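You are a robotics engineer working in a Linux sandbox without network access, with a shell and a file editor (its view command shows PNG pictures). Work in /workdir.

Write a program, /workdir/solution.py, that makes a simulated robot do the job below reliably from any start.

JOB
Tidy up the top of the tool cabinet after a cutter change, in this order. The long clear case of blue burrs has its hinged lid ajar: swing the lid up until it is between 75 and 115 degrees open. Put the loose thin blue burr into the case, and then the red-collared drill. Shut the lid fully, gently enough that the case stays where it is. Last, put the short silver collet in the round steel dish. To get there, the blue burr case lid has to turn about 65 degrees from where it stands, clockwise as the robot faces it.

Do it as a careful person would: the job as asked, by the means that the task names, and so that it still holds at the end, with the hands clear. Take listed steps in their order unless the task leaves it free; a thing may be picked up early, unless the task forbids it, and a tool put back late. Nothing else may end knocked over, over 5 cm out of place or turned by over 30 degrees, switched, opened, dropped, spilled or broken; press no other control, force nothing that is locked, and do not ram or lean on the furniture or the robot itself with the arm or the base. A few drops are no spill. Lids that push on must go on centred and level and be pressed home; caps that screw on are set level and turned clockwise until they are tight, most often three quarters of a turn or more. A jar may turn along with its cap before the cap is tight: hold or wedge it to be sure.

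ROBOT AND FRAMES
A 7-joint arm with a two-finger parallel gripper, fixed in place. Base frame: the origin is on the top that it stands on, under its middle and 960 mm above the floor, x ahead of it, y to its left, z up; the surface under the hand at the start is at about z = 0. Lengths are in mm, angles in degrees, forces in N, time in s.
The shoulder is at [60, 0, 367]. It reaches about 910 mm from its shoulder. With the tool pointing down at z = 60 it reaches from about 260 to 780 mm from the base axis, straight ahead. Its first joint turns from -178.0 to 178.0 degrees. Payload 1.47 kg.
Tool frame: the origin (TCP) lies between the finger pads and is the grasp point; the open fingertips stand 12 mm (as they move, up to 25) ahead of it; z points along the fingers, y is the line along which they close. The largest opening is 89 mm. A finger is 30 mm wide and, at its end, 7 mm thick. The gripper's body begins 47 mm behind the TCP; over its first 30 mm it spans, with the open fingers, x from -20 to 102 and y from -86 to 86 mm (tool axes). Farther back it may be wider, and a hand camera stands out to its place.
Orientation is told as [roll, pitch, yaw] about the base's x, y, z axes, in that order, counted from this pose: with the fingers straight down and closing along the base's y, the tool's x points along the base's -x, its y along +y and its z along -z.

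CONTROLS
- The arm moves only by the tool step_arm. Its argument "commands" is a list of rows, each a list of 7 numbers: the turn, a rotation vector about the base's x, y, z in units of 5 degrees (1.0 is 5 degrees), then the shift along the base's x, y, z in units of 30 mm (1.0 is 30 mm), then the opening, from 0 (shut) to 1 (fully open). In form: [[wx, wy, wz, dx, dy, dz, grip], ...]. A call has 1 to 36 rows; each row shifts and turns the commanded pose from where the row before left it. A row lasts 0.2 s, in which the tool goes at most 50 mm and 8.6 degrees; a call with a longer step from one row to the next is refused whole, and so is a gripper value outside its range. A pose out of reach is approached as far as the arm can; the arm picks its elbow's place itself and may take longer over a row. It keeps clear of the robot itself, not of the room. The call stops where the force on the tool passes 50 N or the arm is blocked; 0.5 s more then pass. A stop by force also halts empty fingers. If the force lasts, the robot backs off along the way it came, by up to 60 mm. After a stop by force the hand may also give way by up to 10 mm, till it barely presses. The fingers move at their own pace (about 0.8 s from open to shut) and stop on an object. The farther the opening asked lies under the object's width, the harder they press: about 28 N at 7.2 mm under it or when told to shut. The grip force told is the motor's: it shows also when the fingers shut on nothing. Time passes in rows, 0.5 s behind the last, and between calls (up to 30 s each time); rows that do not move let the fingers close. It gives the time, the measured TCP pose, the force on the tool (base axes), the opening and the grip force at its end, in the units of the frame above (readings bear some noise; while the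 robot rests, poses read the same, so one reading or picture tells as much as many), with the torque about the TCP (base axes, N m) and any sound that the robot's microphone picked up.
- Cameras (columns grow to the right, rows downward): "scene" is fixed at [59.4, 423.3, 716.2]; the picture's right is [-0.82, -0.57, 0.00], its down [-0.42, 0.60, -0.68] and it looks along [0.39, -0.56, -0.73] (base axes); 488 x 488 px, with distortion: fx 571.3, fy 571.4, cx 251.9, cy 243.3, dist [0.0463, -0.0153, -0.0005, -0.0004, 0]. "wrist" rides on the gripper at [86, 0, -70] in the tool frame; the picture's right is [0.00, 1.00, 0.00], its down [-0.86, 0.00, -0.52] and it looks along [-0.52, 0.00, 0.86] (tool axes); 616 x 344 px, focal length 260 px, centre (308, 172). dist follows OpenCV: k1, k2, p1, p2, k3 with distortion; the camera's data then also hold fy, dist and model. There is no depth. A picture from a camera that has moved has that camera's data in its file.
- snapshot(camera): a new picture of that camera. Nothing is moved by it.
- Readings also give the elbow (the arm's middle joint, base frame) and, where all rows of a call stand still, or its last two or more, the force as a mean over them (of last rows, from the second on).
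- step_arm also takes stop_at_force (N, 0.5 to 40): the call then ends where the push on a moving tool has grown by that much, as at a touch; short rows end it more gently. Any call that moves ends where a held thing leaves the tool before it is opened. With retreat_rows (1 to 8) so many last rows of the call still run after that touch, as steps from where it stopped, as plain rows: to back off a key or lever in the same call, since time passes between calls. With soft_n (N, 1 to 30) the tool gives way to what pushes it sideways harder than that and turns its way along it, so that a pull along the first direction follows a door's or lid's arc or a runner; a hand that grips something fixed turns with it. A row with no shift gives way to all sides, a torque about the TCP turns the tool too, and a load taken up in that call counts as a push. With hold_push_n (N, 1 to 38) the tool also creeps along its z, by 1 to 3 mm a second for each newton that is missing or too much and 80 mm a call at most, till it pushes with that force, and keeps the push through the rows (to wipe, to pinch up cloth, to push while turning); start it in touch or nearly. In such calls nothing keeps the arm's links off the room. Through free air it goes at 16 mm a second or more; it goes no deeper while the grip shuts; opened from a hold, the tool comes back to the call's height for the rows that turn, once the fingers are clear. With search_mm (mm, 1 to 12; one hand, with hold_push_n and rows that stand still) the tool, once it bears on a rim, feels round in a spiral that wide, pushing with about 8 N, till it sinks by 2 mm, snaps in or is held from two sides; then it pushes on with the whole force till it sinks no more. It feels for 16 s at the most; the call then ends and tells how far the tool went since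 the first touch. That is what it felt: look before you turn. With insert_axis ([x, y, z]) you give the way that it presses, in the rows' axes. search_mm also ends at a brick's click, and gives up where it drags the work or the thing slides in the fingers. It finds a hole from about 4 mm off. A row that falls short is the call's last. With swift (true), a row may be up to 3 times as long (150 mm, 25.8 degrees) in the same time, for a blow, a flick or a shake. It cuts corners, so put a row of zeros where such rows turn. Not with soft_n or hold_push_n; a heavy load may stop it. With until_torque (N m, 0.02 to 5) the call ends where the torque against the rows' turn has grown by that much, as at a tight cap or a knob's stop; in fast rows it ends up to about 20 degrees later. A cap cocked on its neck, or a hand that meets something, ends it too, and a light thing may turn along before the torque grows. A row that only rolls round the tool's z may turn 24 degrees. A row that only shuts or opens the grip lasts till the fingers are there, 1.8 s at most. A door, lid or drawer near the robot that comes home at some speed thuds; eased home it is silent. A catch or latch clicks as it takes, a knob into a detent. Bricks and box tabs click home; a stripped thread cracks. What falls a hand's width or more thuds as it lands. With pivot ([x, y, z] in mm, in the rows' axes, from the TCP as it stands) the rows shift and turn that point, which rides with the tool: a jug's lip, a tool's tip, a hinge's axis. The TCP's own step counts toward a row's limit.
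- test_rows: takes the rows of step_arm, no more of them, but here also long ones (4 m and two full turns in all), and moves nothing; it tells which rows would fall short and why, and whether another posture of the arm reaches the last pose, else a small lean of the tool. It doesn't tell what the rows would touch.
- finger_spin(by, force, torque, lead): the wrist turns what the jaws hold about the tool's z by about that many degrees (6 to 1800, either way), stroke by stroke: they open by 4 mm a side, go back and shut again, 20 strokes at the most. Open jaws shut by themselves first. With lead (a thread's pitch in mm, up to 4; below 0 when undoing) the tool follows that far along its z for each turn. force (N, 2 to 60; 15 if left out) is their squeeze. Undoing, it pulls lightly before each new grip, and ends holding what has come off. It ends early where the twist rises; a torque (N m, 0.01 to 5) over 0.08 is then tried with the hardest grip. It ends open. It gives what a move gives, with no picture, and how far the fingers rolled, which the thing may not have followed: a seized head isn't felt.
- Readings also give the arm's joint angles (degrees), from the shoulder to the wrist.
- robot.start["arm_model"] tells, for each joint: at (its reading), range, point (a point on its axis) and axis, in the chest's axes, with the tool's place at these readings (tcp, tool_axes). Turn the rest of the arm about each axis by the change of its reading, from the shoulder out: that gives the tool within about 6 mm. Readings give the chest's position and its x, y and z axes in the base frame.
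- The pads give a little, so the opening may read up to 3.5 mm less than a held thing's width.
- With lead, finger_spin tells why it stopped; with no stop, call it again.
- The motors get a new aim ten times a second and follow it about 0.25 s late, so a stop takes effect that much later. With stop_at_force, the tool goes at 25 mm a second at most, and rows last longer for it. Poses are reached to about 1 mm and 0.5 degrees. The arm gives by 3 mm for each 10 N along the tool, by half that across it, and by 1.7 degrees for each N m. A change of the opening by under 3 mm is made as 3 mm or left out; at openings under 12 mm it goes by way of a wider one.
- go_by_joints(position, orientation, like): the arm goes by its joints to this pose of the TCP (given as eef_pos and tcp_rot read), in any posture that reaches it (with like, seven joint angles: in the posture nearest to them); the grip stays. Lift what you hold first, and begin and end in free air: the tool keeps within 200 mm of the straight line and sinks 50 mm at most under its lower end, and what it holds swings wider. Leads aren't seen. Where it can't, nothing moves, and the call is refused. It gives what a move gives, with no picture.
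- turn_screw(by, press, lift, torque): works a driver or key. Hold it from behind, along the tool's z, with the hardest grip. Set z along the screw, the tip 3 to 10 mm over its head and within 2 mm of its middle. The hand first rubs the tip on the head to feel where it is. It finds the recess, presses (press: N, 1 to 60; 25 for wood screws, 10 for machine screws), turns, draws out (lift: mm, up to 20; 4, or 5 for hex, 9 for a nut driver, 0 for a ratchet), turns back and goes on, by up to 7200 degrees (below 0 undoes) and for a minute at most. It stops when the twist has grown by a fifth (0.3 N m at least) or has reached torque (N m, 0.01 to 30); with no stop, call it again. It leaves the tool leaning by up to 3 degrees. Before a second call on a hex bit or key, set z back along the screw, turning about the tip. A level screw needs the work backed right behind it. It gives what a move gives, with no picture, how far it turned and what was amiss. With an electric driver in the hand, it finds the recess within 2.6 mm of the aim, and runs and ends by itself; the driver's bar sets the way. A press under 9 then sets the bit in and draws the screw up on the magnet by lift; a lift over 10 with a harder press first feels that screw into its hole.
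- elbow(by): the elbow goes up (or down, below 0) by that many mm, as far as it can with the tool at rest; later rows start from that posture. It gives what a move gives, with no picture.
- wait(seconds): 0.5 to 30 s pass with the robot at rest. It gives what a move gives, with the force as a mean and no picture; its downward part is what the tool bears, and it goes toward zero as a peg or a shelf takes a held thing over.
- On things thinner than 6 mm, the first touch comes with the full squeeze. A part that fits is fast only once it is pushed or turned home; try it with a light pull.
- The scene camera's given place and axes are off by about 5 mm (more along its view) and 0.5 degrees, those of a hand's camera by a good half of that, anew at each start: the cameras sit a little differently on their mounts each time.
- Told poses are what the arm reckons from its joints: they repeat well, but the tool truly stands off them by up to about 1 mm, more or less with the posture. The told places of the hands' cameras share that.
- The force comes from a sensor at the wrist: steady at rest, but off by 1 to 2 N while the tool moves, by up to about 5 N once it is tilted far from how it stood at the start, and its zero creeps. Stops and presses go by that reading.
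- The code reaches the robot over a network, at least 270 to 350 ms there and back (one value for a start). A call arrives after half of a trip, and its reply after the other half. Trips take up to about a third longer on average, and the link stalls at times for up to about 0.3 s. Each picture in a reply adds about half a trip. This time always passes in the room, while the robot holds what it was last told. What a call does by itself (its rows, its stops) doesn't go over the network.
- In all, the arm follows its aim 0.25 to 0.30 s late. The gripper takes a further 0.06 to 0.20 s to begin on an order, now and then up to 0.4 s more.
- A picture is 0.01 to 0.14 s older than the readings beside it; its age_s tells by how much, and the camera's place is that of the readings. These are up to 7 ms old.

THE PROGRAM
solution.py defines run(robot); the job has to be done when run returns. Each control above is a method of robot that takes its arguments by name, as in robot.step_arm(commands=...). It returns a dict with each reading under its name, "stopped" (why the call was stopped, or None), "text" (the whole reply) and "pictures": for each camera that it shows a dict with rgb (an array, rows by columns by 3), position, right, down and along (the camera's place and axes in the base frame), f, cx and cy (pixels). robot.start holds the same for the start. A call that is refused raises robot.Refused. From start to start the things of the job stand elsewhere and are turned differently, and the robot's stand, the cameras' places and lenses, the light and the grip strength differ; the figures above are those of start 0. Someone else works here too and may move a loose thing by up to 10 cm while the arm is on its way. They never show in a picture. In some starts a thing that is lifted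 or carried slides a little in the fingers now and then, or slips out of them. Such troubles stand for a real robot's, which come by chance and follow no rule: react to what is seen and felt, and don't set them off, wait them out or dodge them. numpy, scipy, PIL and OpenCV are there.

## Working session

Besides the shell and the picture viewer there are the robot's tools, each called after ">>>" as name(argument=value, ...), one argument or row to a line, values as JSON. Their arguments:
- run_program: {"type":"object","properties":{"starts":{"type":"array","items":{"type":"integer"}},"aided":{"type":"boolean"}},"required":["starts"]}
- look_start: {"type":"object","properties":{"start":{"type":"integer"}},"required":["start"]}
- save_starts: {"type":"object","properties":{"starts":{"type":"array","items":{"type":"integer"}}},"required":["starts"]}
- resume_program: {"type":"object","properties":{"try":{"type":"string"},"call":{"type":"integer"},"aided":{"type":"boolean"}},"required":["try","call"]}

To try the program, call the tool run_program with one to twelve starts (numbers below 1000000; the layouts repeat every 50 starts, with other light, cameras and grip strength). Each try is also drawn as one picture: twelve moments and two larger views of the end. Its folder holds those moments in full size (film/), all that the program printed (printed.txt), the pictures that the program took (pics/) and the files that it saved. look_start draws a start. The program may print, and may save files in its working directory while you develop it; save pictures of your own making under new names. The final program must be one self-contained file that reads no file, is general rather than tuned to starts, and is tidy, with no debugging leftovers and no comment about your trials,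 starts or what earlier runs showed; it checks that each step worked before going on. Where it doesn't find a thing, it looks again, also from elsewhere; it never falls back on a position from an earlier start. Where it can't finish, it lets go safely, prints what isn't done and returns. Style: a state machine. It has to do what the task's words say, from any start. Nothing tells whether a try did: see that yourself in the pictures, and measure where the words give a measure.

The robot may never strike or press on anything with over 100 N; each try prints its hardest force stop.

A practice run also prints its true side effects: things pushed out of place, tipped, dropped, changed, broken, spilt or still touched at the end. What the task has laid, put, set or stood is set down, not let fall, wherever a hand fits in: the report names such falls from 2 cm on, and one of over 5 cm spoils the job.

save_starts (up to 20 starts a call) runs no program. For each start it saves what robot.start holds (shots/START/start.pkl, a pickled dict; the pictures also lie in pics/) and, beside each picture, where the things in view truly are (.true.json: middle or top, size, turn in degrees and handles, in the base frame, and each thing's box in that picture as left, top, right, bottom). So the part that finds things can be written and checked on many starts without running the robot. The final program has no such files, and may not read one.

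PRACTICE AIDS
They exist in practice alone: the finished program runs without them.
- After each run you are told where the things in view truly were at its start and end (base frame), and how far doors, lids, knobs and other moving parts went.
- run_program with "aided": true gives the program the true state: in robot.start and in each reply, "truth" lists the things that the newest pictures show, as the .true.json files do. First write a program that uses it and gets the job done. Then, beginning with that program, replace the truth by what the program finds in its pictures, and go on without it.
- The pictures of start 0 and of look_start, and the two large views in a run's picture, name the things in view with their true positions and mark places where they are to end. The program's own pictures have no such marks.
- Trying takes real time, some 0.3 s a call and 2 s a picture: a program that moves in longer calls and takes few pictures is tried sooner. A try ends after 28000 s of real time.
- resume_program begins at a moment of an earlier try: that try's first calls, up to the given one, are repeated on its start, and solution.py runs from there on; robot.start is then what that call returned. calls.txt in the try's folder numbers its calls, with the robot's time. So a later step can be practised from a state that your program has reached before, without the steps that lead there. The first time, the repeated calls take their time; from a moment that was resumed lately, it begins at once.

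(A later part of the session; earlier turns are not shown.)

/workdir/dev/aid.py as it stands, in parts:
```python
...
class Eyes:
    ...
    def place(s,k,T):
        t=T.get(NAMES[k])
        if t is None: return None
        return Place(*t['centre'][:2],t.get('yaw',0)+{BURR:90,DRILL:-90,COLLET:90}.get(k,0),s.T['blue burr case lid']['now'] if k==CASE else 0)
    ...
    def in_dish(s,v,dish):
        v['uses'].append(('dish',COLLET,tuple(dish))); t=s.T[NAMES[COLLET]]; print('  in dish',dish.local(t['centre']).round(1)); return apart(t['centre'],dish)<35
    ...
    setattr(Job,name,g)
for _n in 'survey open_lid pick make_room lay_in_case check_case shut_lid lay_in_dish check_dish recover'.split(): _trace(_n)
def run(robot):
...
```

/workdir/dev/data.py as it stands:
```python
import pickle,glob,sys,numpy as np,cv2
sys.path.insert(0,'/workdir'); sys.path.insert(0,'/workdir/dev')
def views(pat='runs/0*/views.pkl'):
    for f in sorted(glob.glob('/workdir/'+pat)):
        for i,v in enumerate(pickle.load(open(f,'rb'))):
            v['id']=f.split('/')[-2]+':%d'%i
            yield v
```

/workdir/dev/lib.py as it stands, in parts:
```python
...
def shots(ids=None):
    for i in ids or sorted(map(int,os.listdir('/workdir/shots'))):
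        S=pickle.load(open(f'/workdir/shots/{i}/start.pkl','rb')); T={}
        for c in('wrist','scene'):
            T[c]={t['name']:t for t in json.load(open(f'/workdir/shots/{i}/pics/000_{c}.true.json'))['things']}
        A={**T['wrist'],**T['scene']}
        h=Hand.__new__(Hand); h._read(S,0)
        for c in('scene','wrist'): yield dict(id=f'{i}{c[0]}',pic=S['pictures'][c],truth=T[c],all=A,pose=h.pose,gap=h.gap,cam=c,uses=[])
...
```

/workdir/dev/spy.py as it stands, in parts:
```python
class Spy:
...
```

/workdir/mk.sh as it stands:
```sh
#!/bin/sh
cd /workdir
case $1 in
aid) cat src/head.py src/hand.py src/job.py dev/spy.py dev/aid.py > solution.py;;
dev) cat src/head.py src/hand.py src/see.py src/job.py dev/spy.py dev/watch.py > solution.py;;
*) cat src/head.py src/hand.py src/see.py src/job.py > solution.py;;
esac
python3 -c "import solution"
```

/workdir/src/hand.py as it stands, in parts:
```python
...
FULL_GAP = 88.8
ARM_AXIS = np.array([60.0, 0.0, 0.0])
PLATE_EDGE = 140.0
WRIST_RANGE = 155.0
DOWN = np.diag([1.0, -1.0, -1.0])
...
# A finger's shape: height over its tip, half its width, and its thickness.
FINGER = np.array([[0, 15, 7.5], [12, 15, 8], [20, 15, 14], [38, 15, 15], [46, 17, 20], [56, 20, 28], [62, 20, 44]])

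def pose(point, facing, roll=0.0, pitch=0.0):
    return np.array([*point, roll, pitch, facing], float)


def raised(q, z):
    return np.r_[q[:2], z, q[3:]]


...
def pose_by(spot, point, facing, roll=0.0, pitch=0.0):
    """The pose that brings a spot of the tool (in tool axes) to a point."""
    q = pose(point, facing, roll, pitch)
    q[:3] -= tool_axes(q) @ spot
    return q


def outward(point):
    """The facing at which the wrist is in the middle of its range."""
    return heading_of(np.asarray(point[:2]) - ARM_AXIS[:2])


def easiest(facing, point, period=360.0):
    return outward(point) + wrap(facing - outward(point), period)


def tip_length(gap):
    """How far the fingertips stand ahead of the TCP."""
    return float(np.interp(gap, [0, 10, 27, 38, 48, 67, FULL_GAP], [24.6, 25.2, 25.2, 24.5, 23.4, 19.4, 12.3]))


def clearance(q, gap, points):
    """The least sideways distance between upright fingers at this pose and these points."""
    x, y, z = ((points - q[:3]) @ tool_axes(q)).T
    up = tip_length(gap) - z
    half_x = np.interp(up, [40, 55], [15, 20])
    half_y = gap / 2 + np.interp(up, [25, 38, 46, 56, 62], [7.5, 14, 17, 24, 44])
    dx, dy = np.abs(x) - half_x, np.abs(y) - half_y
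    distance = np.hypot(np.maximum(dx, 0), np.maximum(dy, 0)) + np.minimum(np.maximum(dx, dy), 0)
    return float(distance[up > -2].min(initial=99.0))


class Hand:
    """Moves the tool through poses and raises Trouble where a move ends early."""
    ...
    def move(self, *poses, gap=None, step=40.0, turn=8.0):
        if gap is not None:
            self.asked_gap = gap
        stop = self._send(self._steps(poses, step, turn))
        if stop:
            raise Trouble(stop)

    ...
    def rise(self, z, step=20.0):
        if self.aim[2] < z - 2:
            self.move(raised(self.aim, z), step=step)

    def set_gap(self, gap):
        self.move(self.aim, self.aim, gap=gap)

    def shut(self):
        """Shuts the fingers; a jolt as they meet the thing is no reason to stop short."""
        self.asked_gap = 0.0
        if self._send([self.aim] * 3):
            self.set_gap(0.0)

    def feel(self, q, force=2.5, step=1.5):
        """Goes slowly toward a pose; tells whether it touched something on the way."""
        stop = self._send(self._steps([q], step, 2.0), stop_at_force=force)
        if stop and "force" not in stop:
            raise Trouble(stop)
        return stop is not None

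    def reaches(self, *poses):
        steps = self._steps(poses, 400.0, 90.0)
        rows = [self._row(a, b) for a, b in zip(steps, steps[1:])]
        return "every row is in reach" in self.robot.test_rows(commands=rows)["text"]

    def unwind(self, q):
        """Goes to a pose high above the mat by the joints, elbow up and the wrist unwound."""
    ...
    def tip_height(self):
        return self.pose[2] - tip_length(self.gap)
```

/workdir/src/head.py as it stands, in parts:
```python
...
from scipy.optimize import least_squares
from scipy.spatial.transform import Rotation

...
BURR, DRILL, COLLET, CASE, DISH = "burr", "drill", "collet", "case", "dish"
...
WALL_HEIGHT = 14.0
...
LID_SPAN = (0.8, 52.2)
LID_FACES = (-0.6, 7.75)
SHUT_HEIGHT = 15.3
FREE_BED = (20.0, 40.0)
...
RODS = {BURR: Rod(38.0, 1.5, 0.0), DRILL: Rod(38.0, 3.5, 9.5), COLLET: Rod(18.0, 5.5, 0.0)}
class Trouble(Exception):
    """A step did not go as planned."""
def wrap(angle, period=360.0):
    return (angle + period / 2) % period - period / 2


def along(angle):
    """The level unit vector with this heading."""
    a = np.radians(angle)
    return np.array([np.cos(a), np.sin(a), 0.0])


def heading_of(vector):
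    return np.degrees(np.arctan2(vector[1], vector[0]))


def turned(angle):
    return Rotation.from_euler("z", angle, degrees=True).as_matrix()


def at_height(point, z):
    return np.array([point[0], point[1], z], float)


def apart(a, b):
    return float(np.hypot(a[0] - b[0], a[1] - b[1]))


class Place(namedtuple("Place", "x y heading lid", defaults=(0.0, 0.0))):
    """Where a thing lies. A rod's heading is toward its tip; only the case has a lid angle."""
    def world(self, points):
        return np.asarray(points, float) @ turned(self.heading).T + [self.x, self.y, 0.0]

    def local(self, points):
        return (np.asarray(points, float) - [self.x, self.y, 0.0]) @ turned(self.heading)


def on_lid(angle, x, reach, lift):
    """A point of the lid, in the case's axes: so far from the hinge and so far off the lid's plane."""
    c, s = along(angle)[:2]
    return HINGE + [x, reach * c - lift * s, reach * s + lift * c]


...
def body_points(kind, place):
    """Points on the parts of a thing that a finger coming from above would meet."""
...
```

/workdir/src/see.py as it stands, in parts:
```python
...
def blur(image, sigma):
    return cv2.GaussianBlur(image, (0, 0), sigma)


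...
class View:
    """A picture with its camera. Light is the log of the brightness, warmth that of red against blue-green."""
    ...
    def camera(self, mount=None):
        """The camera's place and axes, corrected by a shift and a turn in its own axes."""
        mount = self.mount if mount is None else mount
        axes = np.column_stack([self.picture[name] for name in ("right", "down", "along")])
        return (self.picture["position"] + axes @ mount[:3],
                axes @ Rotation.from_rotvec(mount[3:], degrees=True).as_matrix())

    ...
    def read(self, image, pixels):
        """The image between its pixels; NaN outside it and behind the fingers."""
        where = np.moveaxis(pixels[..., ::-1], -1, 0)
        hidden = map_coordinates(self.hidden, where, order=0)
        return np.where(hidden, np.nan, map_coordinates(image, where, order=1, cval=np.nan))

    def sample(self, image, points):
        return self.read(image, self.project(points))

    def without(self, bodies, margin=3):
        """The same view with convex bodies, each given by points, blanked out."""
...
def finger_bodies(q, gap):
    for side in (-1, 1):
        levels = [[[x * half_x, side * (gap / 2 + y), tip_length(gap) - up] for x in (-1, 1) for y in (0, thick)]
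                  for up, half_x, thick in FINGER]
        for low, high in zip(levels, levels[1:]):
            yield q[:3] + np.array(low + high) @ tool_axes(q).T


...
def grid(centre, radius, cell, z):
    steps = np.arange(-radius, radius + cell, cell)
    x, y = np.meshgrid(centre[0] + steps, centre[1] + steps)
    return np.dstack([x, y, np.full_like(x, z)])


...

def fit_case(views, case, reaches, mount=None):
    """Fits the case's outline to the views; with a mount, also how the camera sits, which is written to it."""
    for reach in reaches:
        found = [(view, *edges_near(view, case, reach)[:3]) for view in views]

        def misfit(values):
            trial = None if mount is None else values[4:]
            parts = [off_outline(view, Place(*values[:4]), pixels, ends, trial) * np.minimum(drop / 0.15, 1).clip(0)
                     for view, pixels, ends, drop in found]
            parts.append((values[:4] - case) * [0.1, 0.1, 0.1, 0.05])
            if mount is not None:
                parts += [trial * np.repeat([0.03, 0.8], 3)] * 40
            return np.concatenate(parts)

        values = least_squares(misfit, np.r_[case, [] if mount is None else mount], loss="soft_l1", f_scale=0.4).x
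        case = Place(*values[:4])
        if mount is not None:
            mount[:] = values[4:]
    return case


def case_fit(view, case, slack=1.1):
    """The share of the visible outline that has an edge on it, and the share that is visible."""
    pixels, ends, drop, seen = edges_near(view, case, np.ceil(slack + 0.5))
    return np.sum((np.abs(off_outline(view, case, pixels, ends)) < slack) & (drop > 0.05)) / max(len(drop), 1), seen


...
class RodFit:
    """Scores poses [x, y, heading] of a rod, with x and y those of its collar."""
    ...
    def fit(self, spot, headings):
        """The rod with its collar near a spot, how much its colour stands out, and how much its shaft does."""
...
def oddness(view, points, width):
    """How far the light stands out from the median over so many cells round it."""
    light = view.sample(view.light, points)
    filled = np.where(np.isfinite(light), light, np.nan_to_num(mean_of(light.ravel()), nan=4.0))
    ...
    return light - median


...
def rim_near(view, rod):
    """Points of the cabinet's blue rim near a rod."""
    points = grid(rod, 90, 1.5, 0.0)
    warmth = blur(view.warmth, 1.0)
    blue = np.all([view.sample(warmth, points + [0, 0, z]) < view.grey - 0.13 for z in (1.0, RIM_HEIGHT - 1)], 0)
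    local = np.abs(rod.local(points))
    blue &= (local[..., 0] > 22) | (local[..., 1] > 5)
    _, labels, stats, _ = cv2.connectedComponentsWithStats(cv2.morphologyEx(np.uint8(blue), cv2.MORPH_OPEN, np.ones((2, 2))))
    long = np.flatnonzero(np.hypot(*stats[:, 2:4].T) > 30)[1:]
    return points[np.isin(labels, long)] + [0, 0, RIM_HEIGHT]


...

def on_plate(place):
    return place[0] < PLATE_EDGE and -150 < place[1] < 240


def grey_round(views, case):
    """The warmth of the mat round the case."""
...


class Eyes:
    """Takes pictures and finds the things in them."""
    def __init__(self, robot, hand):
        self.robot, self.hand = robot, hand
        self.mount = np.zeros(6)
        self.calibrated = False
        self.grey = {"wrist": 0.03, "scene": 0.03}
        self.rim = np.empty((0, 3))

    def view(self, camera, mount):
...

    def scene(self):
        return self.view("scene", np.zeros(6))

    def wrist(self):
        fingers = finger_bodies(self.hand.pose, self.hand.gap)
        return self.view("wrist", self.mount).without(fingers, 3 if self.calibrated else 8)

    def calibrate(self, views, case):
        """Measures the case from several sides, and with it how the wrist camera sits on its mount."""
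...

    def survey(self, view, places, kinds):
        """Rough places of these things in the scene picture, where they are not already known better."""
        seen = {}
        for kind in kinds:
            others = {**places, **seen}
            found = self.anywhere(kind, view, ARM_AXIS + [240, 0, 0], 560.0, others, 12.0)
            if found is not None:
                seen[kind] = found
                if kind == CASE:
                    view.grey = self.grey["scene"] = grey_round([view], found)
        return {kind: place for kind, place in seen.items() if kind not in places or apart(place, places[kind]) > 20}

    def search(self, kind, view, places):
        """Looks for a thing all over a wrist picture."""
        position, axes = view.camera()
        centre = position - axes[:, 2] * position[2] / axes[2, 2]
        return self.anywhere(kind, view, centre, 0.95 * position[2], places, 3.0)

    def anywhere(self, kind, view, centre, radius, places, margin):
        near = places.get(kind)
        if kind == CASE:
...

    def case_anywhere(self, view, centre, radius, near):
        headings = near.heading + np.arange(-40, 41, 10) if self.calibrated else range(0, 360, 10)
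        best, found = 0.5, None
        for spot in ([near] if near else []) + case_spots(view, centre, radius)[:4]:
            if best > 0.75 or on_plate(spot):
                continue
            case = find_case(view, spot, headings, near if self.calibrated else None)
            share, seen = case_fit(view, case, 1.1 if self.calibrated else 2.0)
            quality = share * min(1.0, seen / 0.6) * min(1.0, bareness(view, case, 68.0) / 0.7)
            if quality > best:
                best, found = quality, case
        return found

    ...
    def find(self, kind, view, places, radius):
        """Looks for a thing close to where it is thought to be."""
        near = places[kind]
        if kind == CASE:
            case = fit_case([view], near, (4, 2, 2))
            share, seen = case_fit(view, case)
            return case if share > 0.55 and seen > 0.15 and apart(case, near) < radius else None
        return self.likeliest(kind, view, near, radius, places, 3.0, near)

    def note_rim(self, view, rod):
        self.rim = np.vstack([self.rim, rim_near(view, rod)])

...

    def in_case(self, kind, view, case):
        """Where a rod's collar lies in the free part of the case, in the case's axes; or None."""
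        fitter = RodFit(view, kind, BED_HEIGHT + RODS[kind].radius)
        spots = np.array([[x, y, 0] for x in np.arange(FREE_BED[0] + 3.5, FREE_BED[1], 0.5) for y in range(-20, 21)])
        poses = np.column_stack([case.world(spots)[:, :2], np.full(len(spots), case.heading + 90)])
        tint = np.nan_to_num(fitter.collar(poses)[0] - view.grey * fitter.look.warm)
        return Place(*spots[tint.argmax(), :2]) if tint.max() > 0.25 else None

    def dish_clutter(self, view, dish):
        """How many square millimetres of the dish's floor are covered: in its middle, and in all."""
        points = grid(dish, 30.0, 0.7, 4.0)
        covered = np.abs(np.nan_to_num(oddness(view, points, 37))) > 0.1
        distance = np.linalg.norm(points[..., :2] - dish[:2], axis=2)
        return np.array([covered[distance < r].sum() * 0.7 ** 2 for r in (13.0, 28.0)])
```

```bash
cd /workdir; python3 - <<'E'
s=open('src/hand.py').read()
s=s.replace("FINGER = np.array([[0, 15, 7.5], [12, 15, 8], [20, 15, 14], [38, 15, 15], [46, 17, 20], [56, 20, 28], [62, 20, 44]])",
"FINGER = np.array([[0, 15, 7.5], [14, 15, 14], [38, 15, 15], [46, 17, 20], [56, 20, 28], [62, 20, 44]])\nCAMERA_AT = np.array([86.0, 0.0, -70.0])")
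s=s.replace('''    half_x = np.interp(up, [40, 55], [15, 20])
    half_y = gap / 2 + np.interp(up, [25, 38, 46, 56, 62], [7.5, 14, 17, 24, 44])
    dx, dy = np.abs(x) - half_x, np.abs(y) - half_y
''','''    dx = np.abs(x) - np.interp(up, FINGER[:, 0], FINGER[:, 1])
    dy = np.abs(y) - np.interp(up, FINGER[:, 0], FINGER[:, 2]) - gap / 2
''')
open('src/hand.py','w').write(s)

s=open('src/see.py').read()
s=s.replace('''def fit_case(views, case, reaches, mount=None):
    """Fits the case's outline to the views; with a mount, also how the camera sits, which is written to it."""
''','''def fit_case(views, case, reaches, mount=None, lid_free=True):
    """Fits the case's outline to the views; with a mount, also how the camera sits, which is written to it."""
''').replace("[0.1, 0.1, 0.1, 0.05])","[0.1, 0.1, 0.1, 0.05 if lid_free else 200.0])")
s=s.replace('''        fingers = finger_bodies(self.hand.pose, self.hand.gap)
        return self.view("wrist", self.mount).without(fingers, 3 if self.calibrated else 8)
''','''        view = self.view("wrist", self.mount)
        return view.without(finger_bodies(self.hand_in(view), self.hand.gap), 3 if self.calibrated else 8)

    def hand_in(self, view):
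        """The hand's pose at the moment of a wrist picture."""
        return pose_by(CAMERA_AT, view.picture["position"], *self.hand.pose[[5, 3, 4]])
''')
a=s.index('    def survey'); b=s.index('    def search')
s=s[:a]+'''    def survey(self, kinds, places):
        """Rough places of these things, from the scene camera."""
        view, seen = self.view("scene", np.zeros(6)), {}
        for kind in kinds:
            found = self.anywhere(kind, view, ARM_AXIS + [240, 0, 0], 560.0, {**places, **seen}, 12.0)
            if found is not None:
                seen[kind] = found
                if kind == CASE:
                    view.grey = self.grey["scene"] = grey_round([view], found)
        return seen

'''+s[b:]
s=s.replace('''    def scene(self):
        return self.view("scene", np.zeros(6))

''','')
s=s.replace('''            case = fit_case([view], near, (4, 2, 2))
            share, seen = case_fit(view, case)
            return case if share > 0.55 and seen > 0.15 and apart(case, near) < radius else None
''','''            case = fit_case([view], near, (4, 2, 2), lid_free=False)
            share, seen = case_fit(view, case, 2.0)
            return case if share > 0.45 and seen > 0.15 and apart(case, near) < radius else None
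''')
a=s.index('    def note_rim'); b=s.index('    def in_case')
s=s[:a]+'''    def glints(self, view, collet):
        """Whether something still shines where the collet lay."""
        odd = oddness(view, grid(collet, 25.0, 1.0, RODS[COLLET].radius), 29)[16:-16, 16:-16]
        return np.sum(np.abs(np.nan_to_num(odd)) > 0.2) > 8

    def in_hand(self, kind, view, guess):
        """Where a held rod is, in the hand's level axes; the guess stands where the rod does not show well."""
        q, view = self.hand_in(view), copy(view)
        view.hidden = np.zeros_like(view.hidden)
        frame = Place(q[0], q[1], q[5])
        fitter = RodFit(view, kind, q[2] - tip_length(self.hand.gap) + 2.2)
        steps = np.arange(-24, 24, 0.25)
        if kind == BURR:
            line = frame.world([[x, fitter.middle * np.sign(guess.heading), 0] for x in steps])
            score = fitter.score(np.column_stack([line[:, :2], np.full(len(line), q[5] + guess.heading)]))
            rod, colour, _ = fitter.fit(line[np.nanargmax(score)], q[5] + guess.heading + np.arange(-24, 25, 4))
            return Place(frame.local(at_height(rod, 0))[0], 0.0, rod.heading - q[5]) if colour > 0.15 else guess
        tint = view.sample(fitter.tint, frame.world([[[x, y, fitter.z] for y in (-1, 0, 1)] for x in steps])).mean(1)
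        tint = np.nan_to_num(tint - view.grey)
        window = np.abs(steps - steps[np.convolve(tint, np.ones(55), "same").argmax()]) < 11
        red = steps[window & (tint > 0.2)]
        if tint.max() < 0.5 or not 10 < np.ptp(red) < 19:
            return guess
        x = red.mean() - fitter.middle * along(guess.heading)[0]
        return guess._replace(x=x if abs(x - guess.x) > 3 else (x + guess.x) / 2)

'''+s[b:]
a=s.index('    def dish_clutter')
s=s[:a]+'''    def in_dish(self, view, dish):
        """Whether something lies in the middle of the dish."""
        points = grid(dish, 30.0, 0.7, 4.0)
        covered = np.abs(np.nan_to_num(oddness(view, points, 37))) > 0.1
        return covered[np.linalg.norm(points[..., :2] - dish[:2], axis=2) < 13].mean() > 0.12
'''
s=s.replace("        self.rim = np.empty((0, 3))\n","")
s=s.replace("    warmth = blur(view.warmth, 1.0)\n    blue = np.all([view.sample(warmth,","    blue = np.all([view.sample(view.warmth,")
open('src/see.py','w').write(s)
E
cat > src/job.py <<'E'

# ---------------------------------------------------------------- the job

LOW_Z = 65.0
SAFE_Z = 105.0
LOOK_Z = 130.0
WIDE_Z = 230.0
CARRY_TIP = 26.0
KEEP_OFF_CASE = 100.0
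LID_AIM, LID_GOOD, LID_LIMIT = 104.0, (97.0, 112.0), 150.0
HOOK_GAP = 67.0
HOOK_REACH = 46.0

# How a rod is pinched: the tool's facing from the rod's heading, the openings and the shifts along
# the tool's x to choose from, how far the tips press on the mat, and the openings that show a hold.
Pinch = namedtuple("Pinch", "turn gaps shifts press held")
SIDE_PINCH = {
    BURR: Pinch(0.0, (16.0, 13.0), (0.0, 6.0, -6.0, 12.0, -12.0, 18.0, -18.0, 24.0, -24.0), 3.5, (1.0, 5.0)),
    DRILL: Pinch(0.0, (22.0, 16.0), (5.0, 9.0, 0.0, 15.0, -6.0, 21.0, -14.0, -22.0), -0.8, (1.5, 9.0)),
    COLLET: Pinch(0.0, (32.0, 24.0), (0.0, 8.0, -8.0, 14.0, -14.0), -1.2, (6.5, 21.0)),
}
CARRY_PINCH = {
    BURR: Pinch(90.0, (48.0, 45.0), (0.0, 6.0, -6.0), 0.8, (34.0, 41.0)),
    DRILL: SIDE_PINCH[DRILL]._replace(shifts=(5.0, 9.0, 0.0), held=(4.5, 9.0)),
    COLLET: SIDE_PINCH[COLLET],
}
Grasp = namedtuple("Grasp", "cost pose gap")

STEPS = {
    "open": "open the lid",
    BURR: "put the blue burr in the case",
    DRILL: "put the red-collared drill in the case",
    "shut": "shut the lid",
    COLLET: "put the collet in the dish",
}
MOST_VISITS = 9


def detour(start, goal, centre):
    """Level way points from start to goal that keep off a disc round the centre."""
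    a, b = at_height(start, 0) - at_height(centre, 0), at_height(goal, 0) - at_height(centre, 0)
    sweep = wrap(heading_of(b) - heading_of(a))
    ra, rb = (max(np.linalg.norm(v), KEEP_OFF_CASE) for v in (a, b))
    points = []
    for share in np.linspace(0, 1, int(abs(sweep) // 15) + 2):
        if 1 < abs(sweep) < 179:
            s = np.sin(np.radians([sweep * (1 - share), sweep * share, sweep]))
            straight = s[2] / (s[0] / ra + s[1] / rb)
        else:
            straight = {0: ra, 1: rb}.get(share, 0.0)
        points.append(at_height(centre, 0) + max(straight, KEEP_OFF_CASE) * along(heading_of(a) + sweep * share))
    return points + [at_height(goal, 0)]


def beside_plate(spot, margin):
    return spot[0] < PLATE_EDGE + margin and PLATE_SIDES[0] - margin < spot[1] < PLATE_SIDES[1] + margin


def twist_limit(spot):
    """How far the camera may be turned from outward; near the robot it must not point at it."""
    return 95.0 if beside_plate(spot, 130.0) else WRIST_RANGE


def within_reach(spot):
    """The nearest spot that the upright hand can hover over."""
    direction, distance = along(outward(spot)), np.clip(apart(spot, ARM_AXIS), 230.0, 560.0)
    while beside_plate(ARM_AXIS + distance * direction, 70.0):
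        distance += 5.0
    return ARM_AXIS + distance * direction


class Job:
    """The state machine: each state is a method that returns the name of the next one."""

    def __init__(self, robot):
        self.robot = robot
        self.hand = Hand(robot)
        self.eyes = Eyes(robot, self.hand)
        self.todo = list(STEPS)
        self.visits = Counter()
        self.places = {}
        self.bed = {}
        self.rim = self.blocked = np.empty((0, 3))
        self.view = None
        self.held = None
        self.held_as = None
        self.mat = 0.0

    def run(self):
        state = "survey"
        while state:
            if self.todo and state != "choose":
                self.visits[state, self.todo[0]] += 1
                if self.visits[state, self.todo[0]] > MOST_VISITS:
                    state = "finish"
            try:
                state = getattr(self, state)()
            except (Trouble, self.robot.Refused) as trouble:
                print(f"{state}: {trouble}")
                state = None if state == "finish" else "recover"
        for step in self.todo:
            print("Not done:", STEPS[step])
        if not self.todo:
            print("Done.")

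    # ---- states

    def survey(self):
        self.glance(CASE, DISH, BURR, DRILL, COLLET)
        self.start_over(self.places.get(CASE, self.hand.pose))
        self.glance(*[kind for kind in (CASE, DISH, BURR, DRILL, COLLET) if kind not in self.places])
        return "choose"

    def choose(self):
        if not self.todo:
            return "finish"
        return {"open": "open_lid", "shut": "shut_lid"}.get(self.todo[0], "pick")

    def open_lid(self):
        case = self.study_case()
        if LID_GOOD[0] <= case.lid <= LID_GOOD[1]:
            return self.tick("open")
        if case.lid > LID_LIMIT:
            return "finish"
        if case.lid > LID_AIM:
            self.push_lid(case, LID_AIM + 4)
            self.hand.rise(SAFE_Z)
        else:
            self.hook_lid(case)
        return "open_lid"

    def pick(self):
        kind = self.todo[0]
        if kind == COLLET:
            self.locate(DISH)
        rod = self.locate(kind)
        self.note_neighbours(kind)
        if self.plan_grasp(kind, rod, CARRY_PINCH[kind]) is None:
            return "make_room"
        if not self.take(kind, CARRY_PINCH[kind]):
            return "pick"
        self.hand.move(raised(self.hand.aim, self.mat + CARRY_TIP + tip_length(self.hand.gap)), step=7.0)
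        return "lay_in_dish" if kind == COLLET else "lay_in_case"

    def make_room(self):
        """Slides and turns a rod on the mat to where it can be pinched as its goal needs it."""
        kind, hand = self.todo[0], self.hand
        if self.take(kind, SIDE_PINCH[kind]):
            hand.move(raised(hand.aim, self.mat + tip_length(hand.gap) + 2), step=3.0)
            goal, self.places[kind] = self.way_out(kind)
            hand.feel(goal, force=5.0, step=4.0)
            self.let_go()
            self.blocked = np.empty((0, 3))
        return "pick"

    def lay_in_case(self):
        kind, hand = self.todo[0], self.hand
        across, forward = self.free_slot(kind)
        case = self.places[CASE]
        facing = self.facing_in_case(kind, self.held_as.heading)
        self.carry(case.world([across, 65.0, 0.0]), facing)
        if self.eyes.find(CASE, self.eyes.wrist(), self.places, 5.0) is None:
            self.look_again_at_case()
            return "lay_in_case"

        def over_slot(rod, height):
            turn = wrap(case.heading + 90 - rod.heading - facing, 180)
            point = case.world([across, forward, self.mat + height])
            return pose_by([rod.x, 0.0, tip_length(hand.gap)], point, facing + turn)

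        hand.move(over_slot(self.held_as, CARRY_TIP), step=12.0)
        self.check_hold()
        rod = self.eyes.in_hand(kind, self.eyes.wrist(), self.held_as)
        hand.move(over_slot(rod, CARRY_TIP), over_slot(rod, WALL_HEIGHT + 1.5), step=4.0)
        self.let_go()
        return "check_case"

    def check_case(self):
        kind = self.todo[0]
        case = self.locate(CASE)
        inside = self.eyes.in_case(kind, self.view, case)
        if inside is None:
            return "pick"
        self.bed[kind] = inside
        del self.places[kind]
        return self.tick(kind)

    def shut_lid(self):
        case, hand = self.locate(CASE), self.hand
        if case.lid > LID_LIMIT:
            return "finish"
        if case.lid > 12:
            self.push_lid(case, 10.0)
        else:
            self.travel(pose(case.world([0.0, 10.0, SAFE_Z]), easiest(case.heading, case, 180)), 0.0)
            hand.move(raised(hand.aim, SHUT_HEIGHT + 12 + tip_length(0)))
        home = self.mat + SHUT_HEIGHT + tip_length(0)
        clicked = "click" in hand.text
        for force in (3.0, 8.0):
            hand.feel(raised(hand.aim, home - 6), force, step=1.0)
            clicked = clicked or "click" in hand.text
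            if clicked:
                break
        level = hand.pose[2] < home + 1.0
        hand.rise(SAFE_Z)
        if (clicked or level) and self.locate(CASE).lid < 6:
            return self.tick("shut")
        raise Trouble("the lid is not shut")

    def lay_in_dish(self):
        hand, dish = self.hand, self.places[DISH]
        twist = 0.0 if beside_plate(dish, 160.0) else np.clip(hand.pose[5] - outward(hand.pose), -90, 90)
        facing = outward(dish) + twist
        toward = at_height(dish, 0) - at_height(hand.pose, 0)
        self.carry(at_height(dish, 0) - toward * min(1.0, 30.0 / np.linalg.norm(toward)), facing)
        dish = self.eyes.find(DISH, self.eyes.wrist(), self.places, 40.0)
        if dish is None:
            raise Trouble("the dish is not where it was")
        self.places[DISH] = dish
        lean = 8.0 if apart(dish, ARM_AXIS) < 170 else 0.0
        spot = [0.0, 0.0, tip_length(hand.gap)]
        hand.move(pose_by(spot, at_height(dish, self.mat + CARRY_TIP), facing, pitch=lean), step=12.0)
        hand.feel(pose_by(spot, at_height(dish, self.mat + 8.0 + lean / 4), facing, pitch=lean), step=3.0)
        self.let_go()
        return "check_dish"

    def check_dish(self):
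        dish = self.locate(DISH)
        return self.tick(COLLET) if self.eyes.in_dish(self.view, dish) else "pick"

    def recover(self):
        """Sets down what is held and starts afresh, with a look whether it has reached its goal anyway."""
        carried = self.held is not None
        self.put_down()
        self.start_over(self.hand.pose)
        if carried:
            return "check_dish" if self.todo[0] == COLLET else "check_case"
        return "choose"

    def finish(self):
        self.put_down()
        self.hand.rise(WIDE_Z)
        return None

    def tick(self, step):
        self.todo.remove(step)
        self.blocked = np.empty((0, 3))
        return "choose"

    # ---- finding things

    def start_over(self, spot):
        """Brings the arm high up into its easiest posture, near a spot."""
        hand = self.hand
        hand.rise(WIDE_Z)
        home = pose(at_height(ARM_AXIS + 400 * along(outward(spot)), WIDE_Z), outward(spot))
        try:
            hand.unwind(home)
        except self.robot.Refused:
            hand.move(home)

    def glance(self, *kinds):
        """Takes rough places of things from the scene camera."""
        if kinds:
            self.places.update(self.eyes.survey(kinds, self.places))

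    def travel(self, q, gap=None):
        self.hand.rise(SAFE_Z)
        over = raised(q, max(q[2], SAFE_Z))
        self.hand.move(*([over] if q[2] >= SAFE_Z else [over, q]), gap=gap)

    def look_at(self, spot, z=LOOK_Z, twist=None):
        spot = within_reach(spot)
        if twist is None:
            twist = np.clip(self.hand.pose[5] - outward(self.hand.pose), -90, 90)
        self.travel(pose(at_height(spot, z), outward(spot) + twist), FULL_GAP)
        self.view = self.eyes.wrist()
        return self.view

    def lookouts(self, kind):
        """Spots, heights and twists of the wrist to look from, the likeliest first."""
        if kind in self.places:
            yield self.places[kind], LOOK_Z, None
            yield self.places[kind], WIDE_Z, 0.0
        self.glance(kind)
        if kind in self.places:
            yield self.places[kind], LOOK_Z, 60.0
        if self.places:
            middle = np.mean([place[:2] for place in self.places.values()], axis=0)
            for angle in range(0, 360, 60):
                yield at_height(middle, 0) + 150 * along(angle), WIDE_Z, 0.0
        for angle in (0, 35, 70, -35, -70, -105):
            yield ARM_AXIS + 380 * along(angle), WIDE_Z + 60, 0.0

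    def locate(self, kind):
        """Finds a thing with the wrist camera, from close above it."""
        for spot, z, twist in self.lookouts(kind):
            found = self.eyes.search(kind, self.look_at(spot, z, twist), self.places)
            if found is not None and (z > LOOK_Z or apart(within_reach(found), self.hand.pose) > 35):
                found = self.eyes.search(kind, self.look_at(found), {**self.places, kind: found})
            if found is not None:
                self.places[kind] = found
                return found
        raise Trouble(f"the {kind} is not found")

    def note_neighbours(self, kind):
        """Measures what lies close to a rod in the latest picture."""
        rod = self.places[kind]
        self.rim = rim_near(self.view, rod)
        for other in [k for k in self.places if k not in (kind, CASE) and apart(self.places[k], rod) < 110]:
            self.places[other] = self.eyes.find(other, self.view, self.places, 25.0) or self.places[other]

    def study_case(self):
        """Measures the case; the first time from several sides, which also tells how the camera sits."""
        case = self.locate(CASE)
        if not self.eyes.calibrated:
            views = [self.view] + [self.look_at(case, z, twist) for z, twist in ((110, -80), (190, 0), (110, 80))]
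            self.places[CASE] = self.eyes.calibrate(views, case)
        return self.places[CASE]

    def look_again_at_case(self):
        """Measures the case anew from where the hand is, low over the mat and with a rod in it."""
        case = self.eyes.search(CASE, self.eyes.wrist(), self.places)
        if case is None or apart(case, self.places[CASE]) < 3:
            raise Trouble("the case is not as it was left")
        self.places[CASE] = case._replace(lid=self.places[CASE].lid)

    # ---- the lid

    def hook_lid(self, case):
        """Slips one slanted finger pad under the lid's edge and leads it round the hinge."""
        hand = self.hand
        nearest = easiest(case.heading, case, 180)
        facings = [f for f in (nearest, easiest(nearest + 180, case)) if abs(f - outward(case)) < 130]
        for slant, pitch, facing in product((45.0, 39.0, 33.0), (0.0, 18.0, -18.0), facings):
            before, arc, after = self.hook_path(case, facing, slant, pitch)
            if not hand.reaches(*before, *arc[::5], arc[-1], *after):
                continue
            hand.move(*before, gap=HOOK_GAP)
            if self.eyes.find(CASE, self.eyes.wrist(), self.places, 4.0) is None:
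                hand.move(*before[::-1])
            else:
                hand.move(*arc, step=5.0)
                hand.move(*after, step=15.0)
            return
        raise Trouble("the lid's edge is out of reach")

    def hook_path(self, case, facing, slant, pitch):
        side = 1 if abs(wrap(facing - case.heading)) < 90 else -1
        tip = [0.0, -side * HOOK_GAP / 2, tip_length(HOOK_GAP)]

        def tip_at(angle, back=0.0):
            point = on_lid(angle, 0.0, HOOK_REACH, 0.0) + back * np.array([0.0, *along(slant)[[1, 0]]])
            return pose_by(tip, case.world(point), facing, -side * slant, pitch)

        first, last = case.lid - 8, LID_AIM + 10
        ready = tip_at(first, 22.0)
        upright = pose(at_height(case, LOOK_Z), facing)
        before = [upright, raised(ready, LOOK_Z), ready]
        arc = [tip_at(angle) for angle in np.linspace(first, last, int((last - first) / 3) + 2)]
        after = [tip_at(last - 8), raised(tip_at(last - 8), LOOK_Z), upright]
        return before, arc, after

    def push_lid(self, case, to):
        """Pushes the lid's back with the shut fingertips, round the hinge and down to this angle."""
        facing = easiest(case.heading, case, 180)

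        def tip_at(angle, back=0.0):
            face, edge = (on_lid(angle, 0.0, reach, LID_FACES[1]) for reach in (HOOK_REACH - 1, LID_SPAN[1]))
            point = [0.0, min(face[1], edge[1]) - FINGER[0, 2] - back, self.mat + face[2] + tip_length(0)]
            return pose(case.world(point), facing)

        entry = tip_at(case.lid, 18.0)
        self.travel(raised(entry, SAFE_Z), 0.0)
        if self.eyes.find(CASE, self.eyes.wrist(), self.places, 5.0) is None:
            raise Trouble("the case has moved")
        self.hand.move(entry, step=15.0)
        angles = np.linspace(case.lid, to, int((case.lid - to) / 3) + 2)
        self.hand.move(*[tip_at(angle) for angle in angles], step=4.0)

    # ---- picking and placing

    def obstacles(self, kind):
        others = [body_points(other, place) for other, place in self.places.items() if other != kind]
        return np.vstack([self.blocked, self.rim, *others])

    def facing_in_case(self, kind, held_heading):
        """The facing that lays a rod along the others, tip forward; None if the wrist cannot.

        The burr may lie either way round, but the drill's collar only fits in front of the rack.
        """
        case = self.places[CASE]
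        facing = easiest(case.heading + 90 - held_heading, case)
        if abs(facing - outward(case)) < WRIST_RANGE:
            return facing
        return easiest(facing, case, 180) if kind == BURR else None

    def plan_grasp(self, kind, rod, pinch, keep_facing=None):
        """The best pinch that keeps the fingers clear of the neighbours and suits the goal, or None."""
        points, options = self.obstacles(kind), []
        points = points[np.linalg.norm(points[:, :2] - rod[:2], axis=1) < 90]
        for flip in (0.0, 180.0):
            facing = easiest(rod.heading + pinch.turn + flip, rod)
            twist = abs(facing - outward(rod))
            if twist > twist_limit(rod):
                continue
            if kind != COLLET and pinch is CARRY_PINCH[kind]:
                laid = self.facing_in_case(kind, rod.heading - facing)
                if laid is None:
                    continue
                backward = abs(wrap(laid + rod.heading - facing - self.places[CASE].heading - 90)) > 90
                twist = max(twist, abs(laid - outward(self.places[CASE]))) + 150 * backward
            cost = twist / 90 + 5 * (keep_facing is not None and abs(facing - keep_facing) > 45)
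            for (i, gap), (j, shift) in product(enumerate(pinch.gaps), enumerate(pinch.shifts)):
                q = pose(at_height(rod, self.mat + tip_length(gap)) + shift * along(rod.heading + pinch.turn), facing)
                room = clearance(q, gap, points)
                if room > 2.5:
                    options.append(Grasp(cost + i + 0.5 * j - min(room, 8.0), q, gap))
        return min(options, key=lambda grasp: grasp.cost, default=None)

    def way_out(self, kind):
        """The least shift and turn of the held rod that leave it easy to pinch: the hand's pose and the rod's."""
        rod, start, points = self.places[kind], self.hand.aim, self.obstacles(kind)
        lever = at_height(rod, 0) - at_height(start, 0)

        def rod_at(q):
            middle = q[:3] + turned(q[5] - start[5]) @ lever
            return Place(middle[0], middle[1], rod.heading + q[5] - start[5])

        def room(q):
            return min(clearance(q, 14.0, points), cdist(body_points(kind, rod_at(q))[:, :2], points[:, :2]).min())

        options = []
        for distance, angle, turn in product((10, 25, 40, 65), range(0, 360, 30), (0, -45, 45, -90, 90)):
            goal = start + [*(distance * along(angle)), 0, 0, turn]
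            if abs(goal[5] - outward(goal)) > twist_limit(goal) or beside_plate(goal, 70.0):
                continue
            if min(room(q) for q in np.linspace(start, goal, 9)[1:]) >= min(room(start) - 0.5, 3.0):
                grasp = self.plan_grasp(kind, rod_at(goal), CARRY_PINCH[kind])
                if grasp is not None:
                    options.append((distance / 20 + abs(turn) / 60 + 2 * grasp.cost, goal))
        if not options:
            raise Trouble(f"there is no room round the {kind}")
        goal = min(options, key=lambda option: option[0])[1]
        return goal, rod_at(goal)

    def take(self, kind, pinch):
        """Looks twice more on the way down to a rod, feels for the mat and shuts; tells whether it holds."""
        hand = self.hand
        grasp = self.plan_grasp(kind, self.places[kind], pinch)
        if grasp is None:
            raise Trouble(f"there is no room for the fingers round the {kind}")
        self.travel(raised(grasp.pose, SAFE_Z), grasp.gap)
        for z in (SAFE_Z, LOW_Z):
            if z < SAFE_Z:
                hand.move(raised(grasp.pose, z), gap=grasp.gap, step=20.0)
            view, before = self.eyes.wrist(), self.places[kind]
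            if kind == COLLET and z < SAFE_Z:
                rod = before if self.eyes.glints(view, before) else None
            else:
                rod = self.eyes.find(kind, view, self.places, 25.0)
            if rod is None:
                return False
            self.places[kind] = rod
            grasp = self.plan_grasp(kind, rod, pinch, hand.pose[5])
            if grasp is None or apart(rod, before) > 8 or abs(grasp.pose[5] - hand.pose[5]) > 60:
                return False
        self.feel_for_mat(grasp)
        hand.shift([0.0, 0.0, -pinch.press])
        self.held = pinch
        hand.shut()
        if not pinch.held[0] < hand.gap < pinch.held[1]:
            self.let_go()
            return False
        middle = Place(*hand.aim[[0, 1, 5]]).local(at_height(rod, 0))
        self.held_as = Place(middle[0], 0.0, 90 * np.round(wrap(rod.heading - hand.aim[5]) / 90))
        return True

    def feel_for_mat(self, grasp):
        """Lowers the open fingers till they touch; where they land on something else, the spot is avoided."""
        hand = self.hand
        hand.move(raised(grasp.pose, LOW_Z), raised(grasp.pose, grasp.pose[2] + 24), gap=grasp.gap, step=15.0)
        touched = (hand.feel(raised(grasp.pose, grasp.pose[2] + 5), step=3.0)
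                   or hand.feel(raised(grasp.pose, grasp.pose[2] - 6)))
        if touched and hand.tip_height() < 2.5:
            self.mat = hand.tip_height()
            return
        ends = [hand.pose[:3] + side * (grasp.gap / 2 + 9) * along(hand.pose[5] + 90) for side in (-1, 1)]
        self.blocked = np.vstack([self.blocked, *[at_height(end, 1.0) for end in ends]])
        raise Trouble("the fingers did not come down on the mat")

    def free_slot(self, kind):
        """Where in the case a rod is to lie: across the bed, and forward of the case's middle."""
        if kind == BURR:
            return FREE_BED[0] + 5.5, 1.0
        burr = self.bed[BURR].x
        if burr < 30:
            return (max(burr + 1.5, FREE_BED[0]) + FREE_BED[1]) / 2, -0.5
        return FREE_BED[0] + 5.5, -0.5

    def carry(self, goal, facing):
        """Takes the held thing low over the mat and round the case to the goal."""
        hand = self.hand
        points = detour(hand.pose, goal, self.places[CASE])
        lengths = np.cumsum([0.0] + [apart(a, b) for a, b in zip(points, points[1:])])
        shares = lengths / lengths[-1] if lengths[-1] > 1 else np.linspace(0, 1, len(points))
        start = hand.aim
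        hand.move(*[pose(at_height(p, start[2]), start[5] + s * (facing - start[5])) for p, s in zip(points, shares)],
                  step=22.0)
        self.check_hold()

    def check_hold(self):
        if not self.held.held[0] < self.hand.gap < self.held.held[1]:
            raise Trouble("the fingers are empty")

    def let_go(self):
        self.hand.set_gap(max(self.hand.gap + 6, 14.0))
        self.held = None
        self.hand.shift([0.0, 0.0, 16.0], step=6.0)
        self.hand.rise(SAFE_Z)

    def put_down(self):
        """Sets whatever the fingers still hold down on what is under it."""
        if self.held is None:
            return
        self.places[self.todo[0]] = Place(*self.hand.pose[:2])
        if self.hand.gap > 1:
            self.hand.feel(raised(self.hand.aim, self.mat + tip_length(self.hand.gap) + 1), step=3.0)
        self.let_go()


def run(robot):
    Job(robot).run()
E
python3 - <<'E'
s=open('/workdir/src/hand.py').read()
s=s.replace("PLATE_EDGE = 140.0\n","PLATE_EDGE, PLATE_SIDES = 140.0, (-130.0, 220.0)\n")
s=s.replace('''def tip_length(gap):''','''def beside_plate(spot, margin):
    """Whether a spot is within a margin of the plate that the robot stands on."""
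    return spot[0] < PLATE_EDGE + margin and PLATE_SIDES[0] - margin < spot[1] < PLATE_SIDES[1] + margin


def tip_length(gap):''')
open('/workdir/src/hand.py','w').write(s)
s=open('/workdir/src/job.py').read()
s=s.replace('''def beside_plate(spot, margin):
    return spot[0] < PLATE_EDGE + margin and PLATE_SIDES[0] - margin < spot[1] < PLATE_SIDES[1] + margin


''','')
open('/workdir/src/job.py','w').write(s)
s=open('/workdir/src/see.py').read()
s=s.replace('''def on_plate(place):
    return place[0] < PLATE_EDGE and -150 < place[1] < 240


''','').replace("on_plate(spot)","beside_plate(spot, 10.0)").replace("on_plate(place)","beside_plate(place, 10.0)")
open('/workdir/src/see.py','w').write(s)
s=open('/workdir/src/head.py').read()
s=s.replace("from scipy.spatial.transform","from scipy.spatial.distance import cdist\nfrom scipy.spatial.transform")
open('/workdir/src/head.py','w').write(s)
E
cat > dev/watch.py <<'E'

# ---------------------------------------------------------------- dev: compares the eyes with the truth, which the job never gets
import pickle
NAMES={BURR:'2.1 mm blue burr',DRILL:'red-collared drill',COLLET:'spare collet',CASE:'blue burr case',DISH:'screw dish'}
STATE=['']; LOG=[]; ALL={}; NOTE=open('eyes.txt','w')
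def things(L): return {t['name']:t for t in (L['truth']['things'] if isinstance(L['truth'],dict) else L['truth'])} if 'truth' in L else {}
def tplace(k,T):
    t=T.get(NAMES[k])
    return t and Place(*t['centre'][:2],t.get('yaw',0)+{BURR:90,DRILL:-90,COLLET:90}.get(k,0),ALL.get('blue burr case lid',{'now':0})['now'] if k==CASE else 0)
def _view(self,camera,mount):
    L=self.robot.snapshot(camera=camera); T=things(L); ALL.update(T)
    LOG.append(dict(pic=L['pictures'][camera],truth=T,pose=self.hand.pose.copy(),gap=self.hand.gap,cam=camera,uses=[],state=STATE[:],mount=mount.copy(),grey=self.grey[camera]))
    v=View(L['pictures'][camera],mount,self.grey[camera]); v.n=len(LOG)-1; return v
Eyes.view=_view
def _cmp(tag,k,v,p):
    t=tplace(k,LOG[v.n]['truth']); big=False
    if p is None: s='NONE'; big=t is not None and tag!='find' or k==CASE
    elif t is None: s='unseen '+str(np.round(p)); big=bool(LOG[v.n]['truth'])
    else:
        l=t.local(at_height(p,0)); e=np.array([l[0],l[1],wrap(p.heading-t.heading,180 if k!=CASE else 360)*(k!=DISH),p.lid-t.lid]); s=str(e.round(1))
        big=(np.abs(e)>{CASE:[3,3,2,5],DISH:[6,6,1,1],COLLET:[7,4,35,1]}.get(k,[3.5,3,8,1])).any() and (k!=CASE or LOG[v.n]['mount'].any())
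    print(v.n,STATE[0],tag,k,s,file=NOTE,flush=True)
    if big: print(f'[{v.n} {tag} {k} {s}]',end=' ')
def _wrap(name,after):
    f=getattr(Eyes,name)
    def g(self,*a):
        r=f(self,*a); after(self,r,*a); return r
    setattr(Eyes,name,g)
def _use(v,*u): LOG[v.n]['uses'].append(u)
def _pl(P): return {k:tuple(map(float,p)) for k,p in P.items()}
_wrap('search',lambda s,r,k,v,P:(_use(v,'search',k,P.get(k) and tuple(P[k]),_pl(P)),_cmp('search',k,v,r)))
_wrap('find',lambda s,r,k,v,P,rad:(_use(v,'find',k,tuple(P[k]),rad,_pl(P)),_cmp('find',k,v,r)))
def _cal(s,r,V,c):
    for v in V: _use(v,'cal',CASE,tuple(c))
    _cmp('cal',CASE,V[0],r); print('mount',s.mount.round(1),file=NOTE)
_wrap('calibrate',_cal)
def _sv(s,r,kinds,P):
    for k in kinds:
        t=tplace(k,ALL); p=r.get(k)
        if p is None or t is not None and apart(p,t)>25: print(f'[scene {k} {p and np.round(p[:2])}]',end=' ')
_wrap('survey',_sv)
def _hand(s,r,k,v,g):
    _use(v,'hand',k,tuple(g)); t=LOG[v.n]['truth'].get(NAMES[k]); q=s.hand_in(v)
    print(f'[hand guess {g.x:.1f} seen {r.x:.1f}/{wrap(r.heading-g.heading):.0f}',t and 'true %.1f z%.1f tilt %d'%(Place(*q[[0,1,5]]).local(t['centre'])[0],t['centre'][2]-q[2]+tip_length(s.hand.gap),t['tilt']),end='] ')
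_wrap('in_hand',_hand)
def _case(s,r,k,v,c):
    _use(v,'case',k,tuple(c)); t=ALL.get(NAMES[k])
    print('[bed',r and (float(r.x),float(r.y)),t and (tplace(CASE,ALL).local(t['centre']).round(1).tolist(),t['tilt']),'lid %.0f'%c.lid,end='] ')
_wrap('in_case',_case)
_wrap('in_dish',lambda s,r,v,d:(_use(v,'dish',COLLET,tuple(d)),r or print('[not in dish]',end=' ')))
_wrap('glints',lambda s,r,v,d:(_use(v,'glint',COLLET,tuple(d)),r or print(f'[{v.n} no glint]',end=' ')))
def _trace(name):
    f=getattr(Job,name)
    def g(self):
        STATE[0]=name+':'+(self.todo[0] if self.todo else '')
        print('>',name if name in('survey','recover','open_lid','shut_lid') else STATE[0],end=' ')
        return f(self)
    setattr(Job,name,g)
for _n in 'survey open_lid pick make_room lay_in_case check_case shut_lid lay_in_dish check_dish recover'.split(): _trace(_n)
def run(robot):
    ALL.update(things(robot.start))
    try: Job(Spy(robot)).run()
    finally: pickle.dump(LOG,open('views.pkl','wb'))
E
./mk.sh dev && cd dev && cat > u.py <<'E'
from lib import *
class FR:
    def snapshot(s,camera): return {'pictures':{camera:s.v['pic']}}
import time
bad=0
for v in shots():
    if v['cam']!='scene': continue
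    r=FR(); r.v=v; t0=time.time(); S=Eyes(r,None).survey((CASE,DISH,BURR,DRILL,COLLET),{})
    print(v['id'],[int(apart(S[k],tplace(k,v['all']))) if k in S else k for k in(CASE,DISH,BURR,DRILL,COLLET)],end='; ')
print(time.time()-t0)
E
python3 u.py
```

```text
0s [2, 5, 4, 2, 1]; 1s [7, 6, 7, 8, 7]; 2s [6, 9, 5, 6, 12]; 3s [15, 16, 14, 16, 14]; 4s [8, 2, 10, 9, 7]; 5s [7, 4, 8, 9, 7]; 6s [7, 7, 8, 6, 6]; 7s [9, 9, 10, 11, 13]; 8s [5, 4, 5, 4, 6]; 9s [1, 0, 2, 2, 1]; 10s [8, 8, 9, 10, 11]; 11s [4, 6, 5, 4, 4]; 12s [2, 0, 2, 2, 2]; 13s [10, 10, 10, 10, 11]; 14s [4, 3, 3, 4, 4]; 15s [16, 15, 16, 17, 16]; 16s [10, 13, 9, 10, 17]; 17s [11, 9, 12, 13, 14]; 18s [3, 5, 5, 4, 4]; 19s [3, 2, 3, 3, 3]; 20s [7, 8, 5, 7, 10]; 21s [8, 11, 9, 7, 5]; 22s [6, 7, 6, 6, 6]; 23s [1, 5, 2, 1, 2]; 24s [11, 13, 12, 11, 10]; 25s [15, 19, 14, 14, 15]; 26s [8, 7, 7, 6, 12]; 27s [3, 6, 3, 5, 9]; 28s [7, 7, 8, 9, 5]; 29s [4, 6, 5, 5, 5]; 30s [7, 6, 7, 6, 7]; 31s [6, 5, 5, 6, 7]; 32s [2, 3, 1, 1, 3]; 33s [4, 4, 4, 4, 3]; 34s [6, 8, 7, 8, 7]; 35s [2, 2, 3, 3, 2]; 36s [1, 2, 2, 1, 2]; 37s [12, 12, 11, 11, 14]; 38s [1, 2, 0, 1, 3]; 39s [9, 9, 11, 10, 9]; 2.2148919105529785
```

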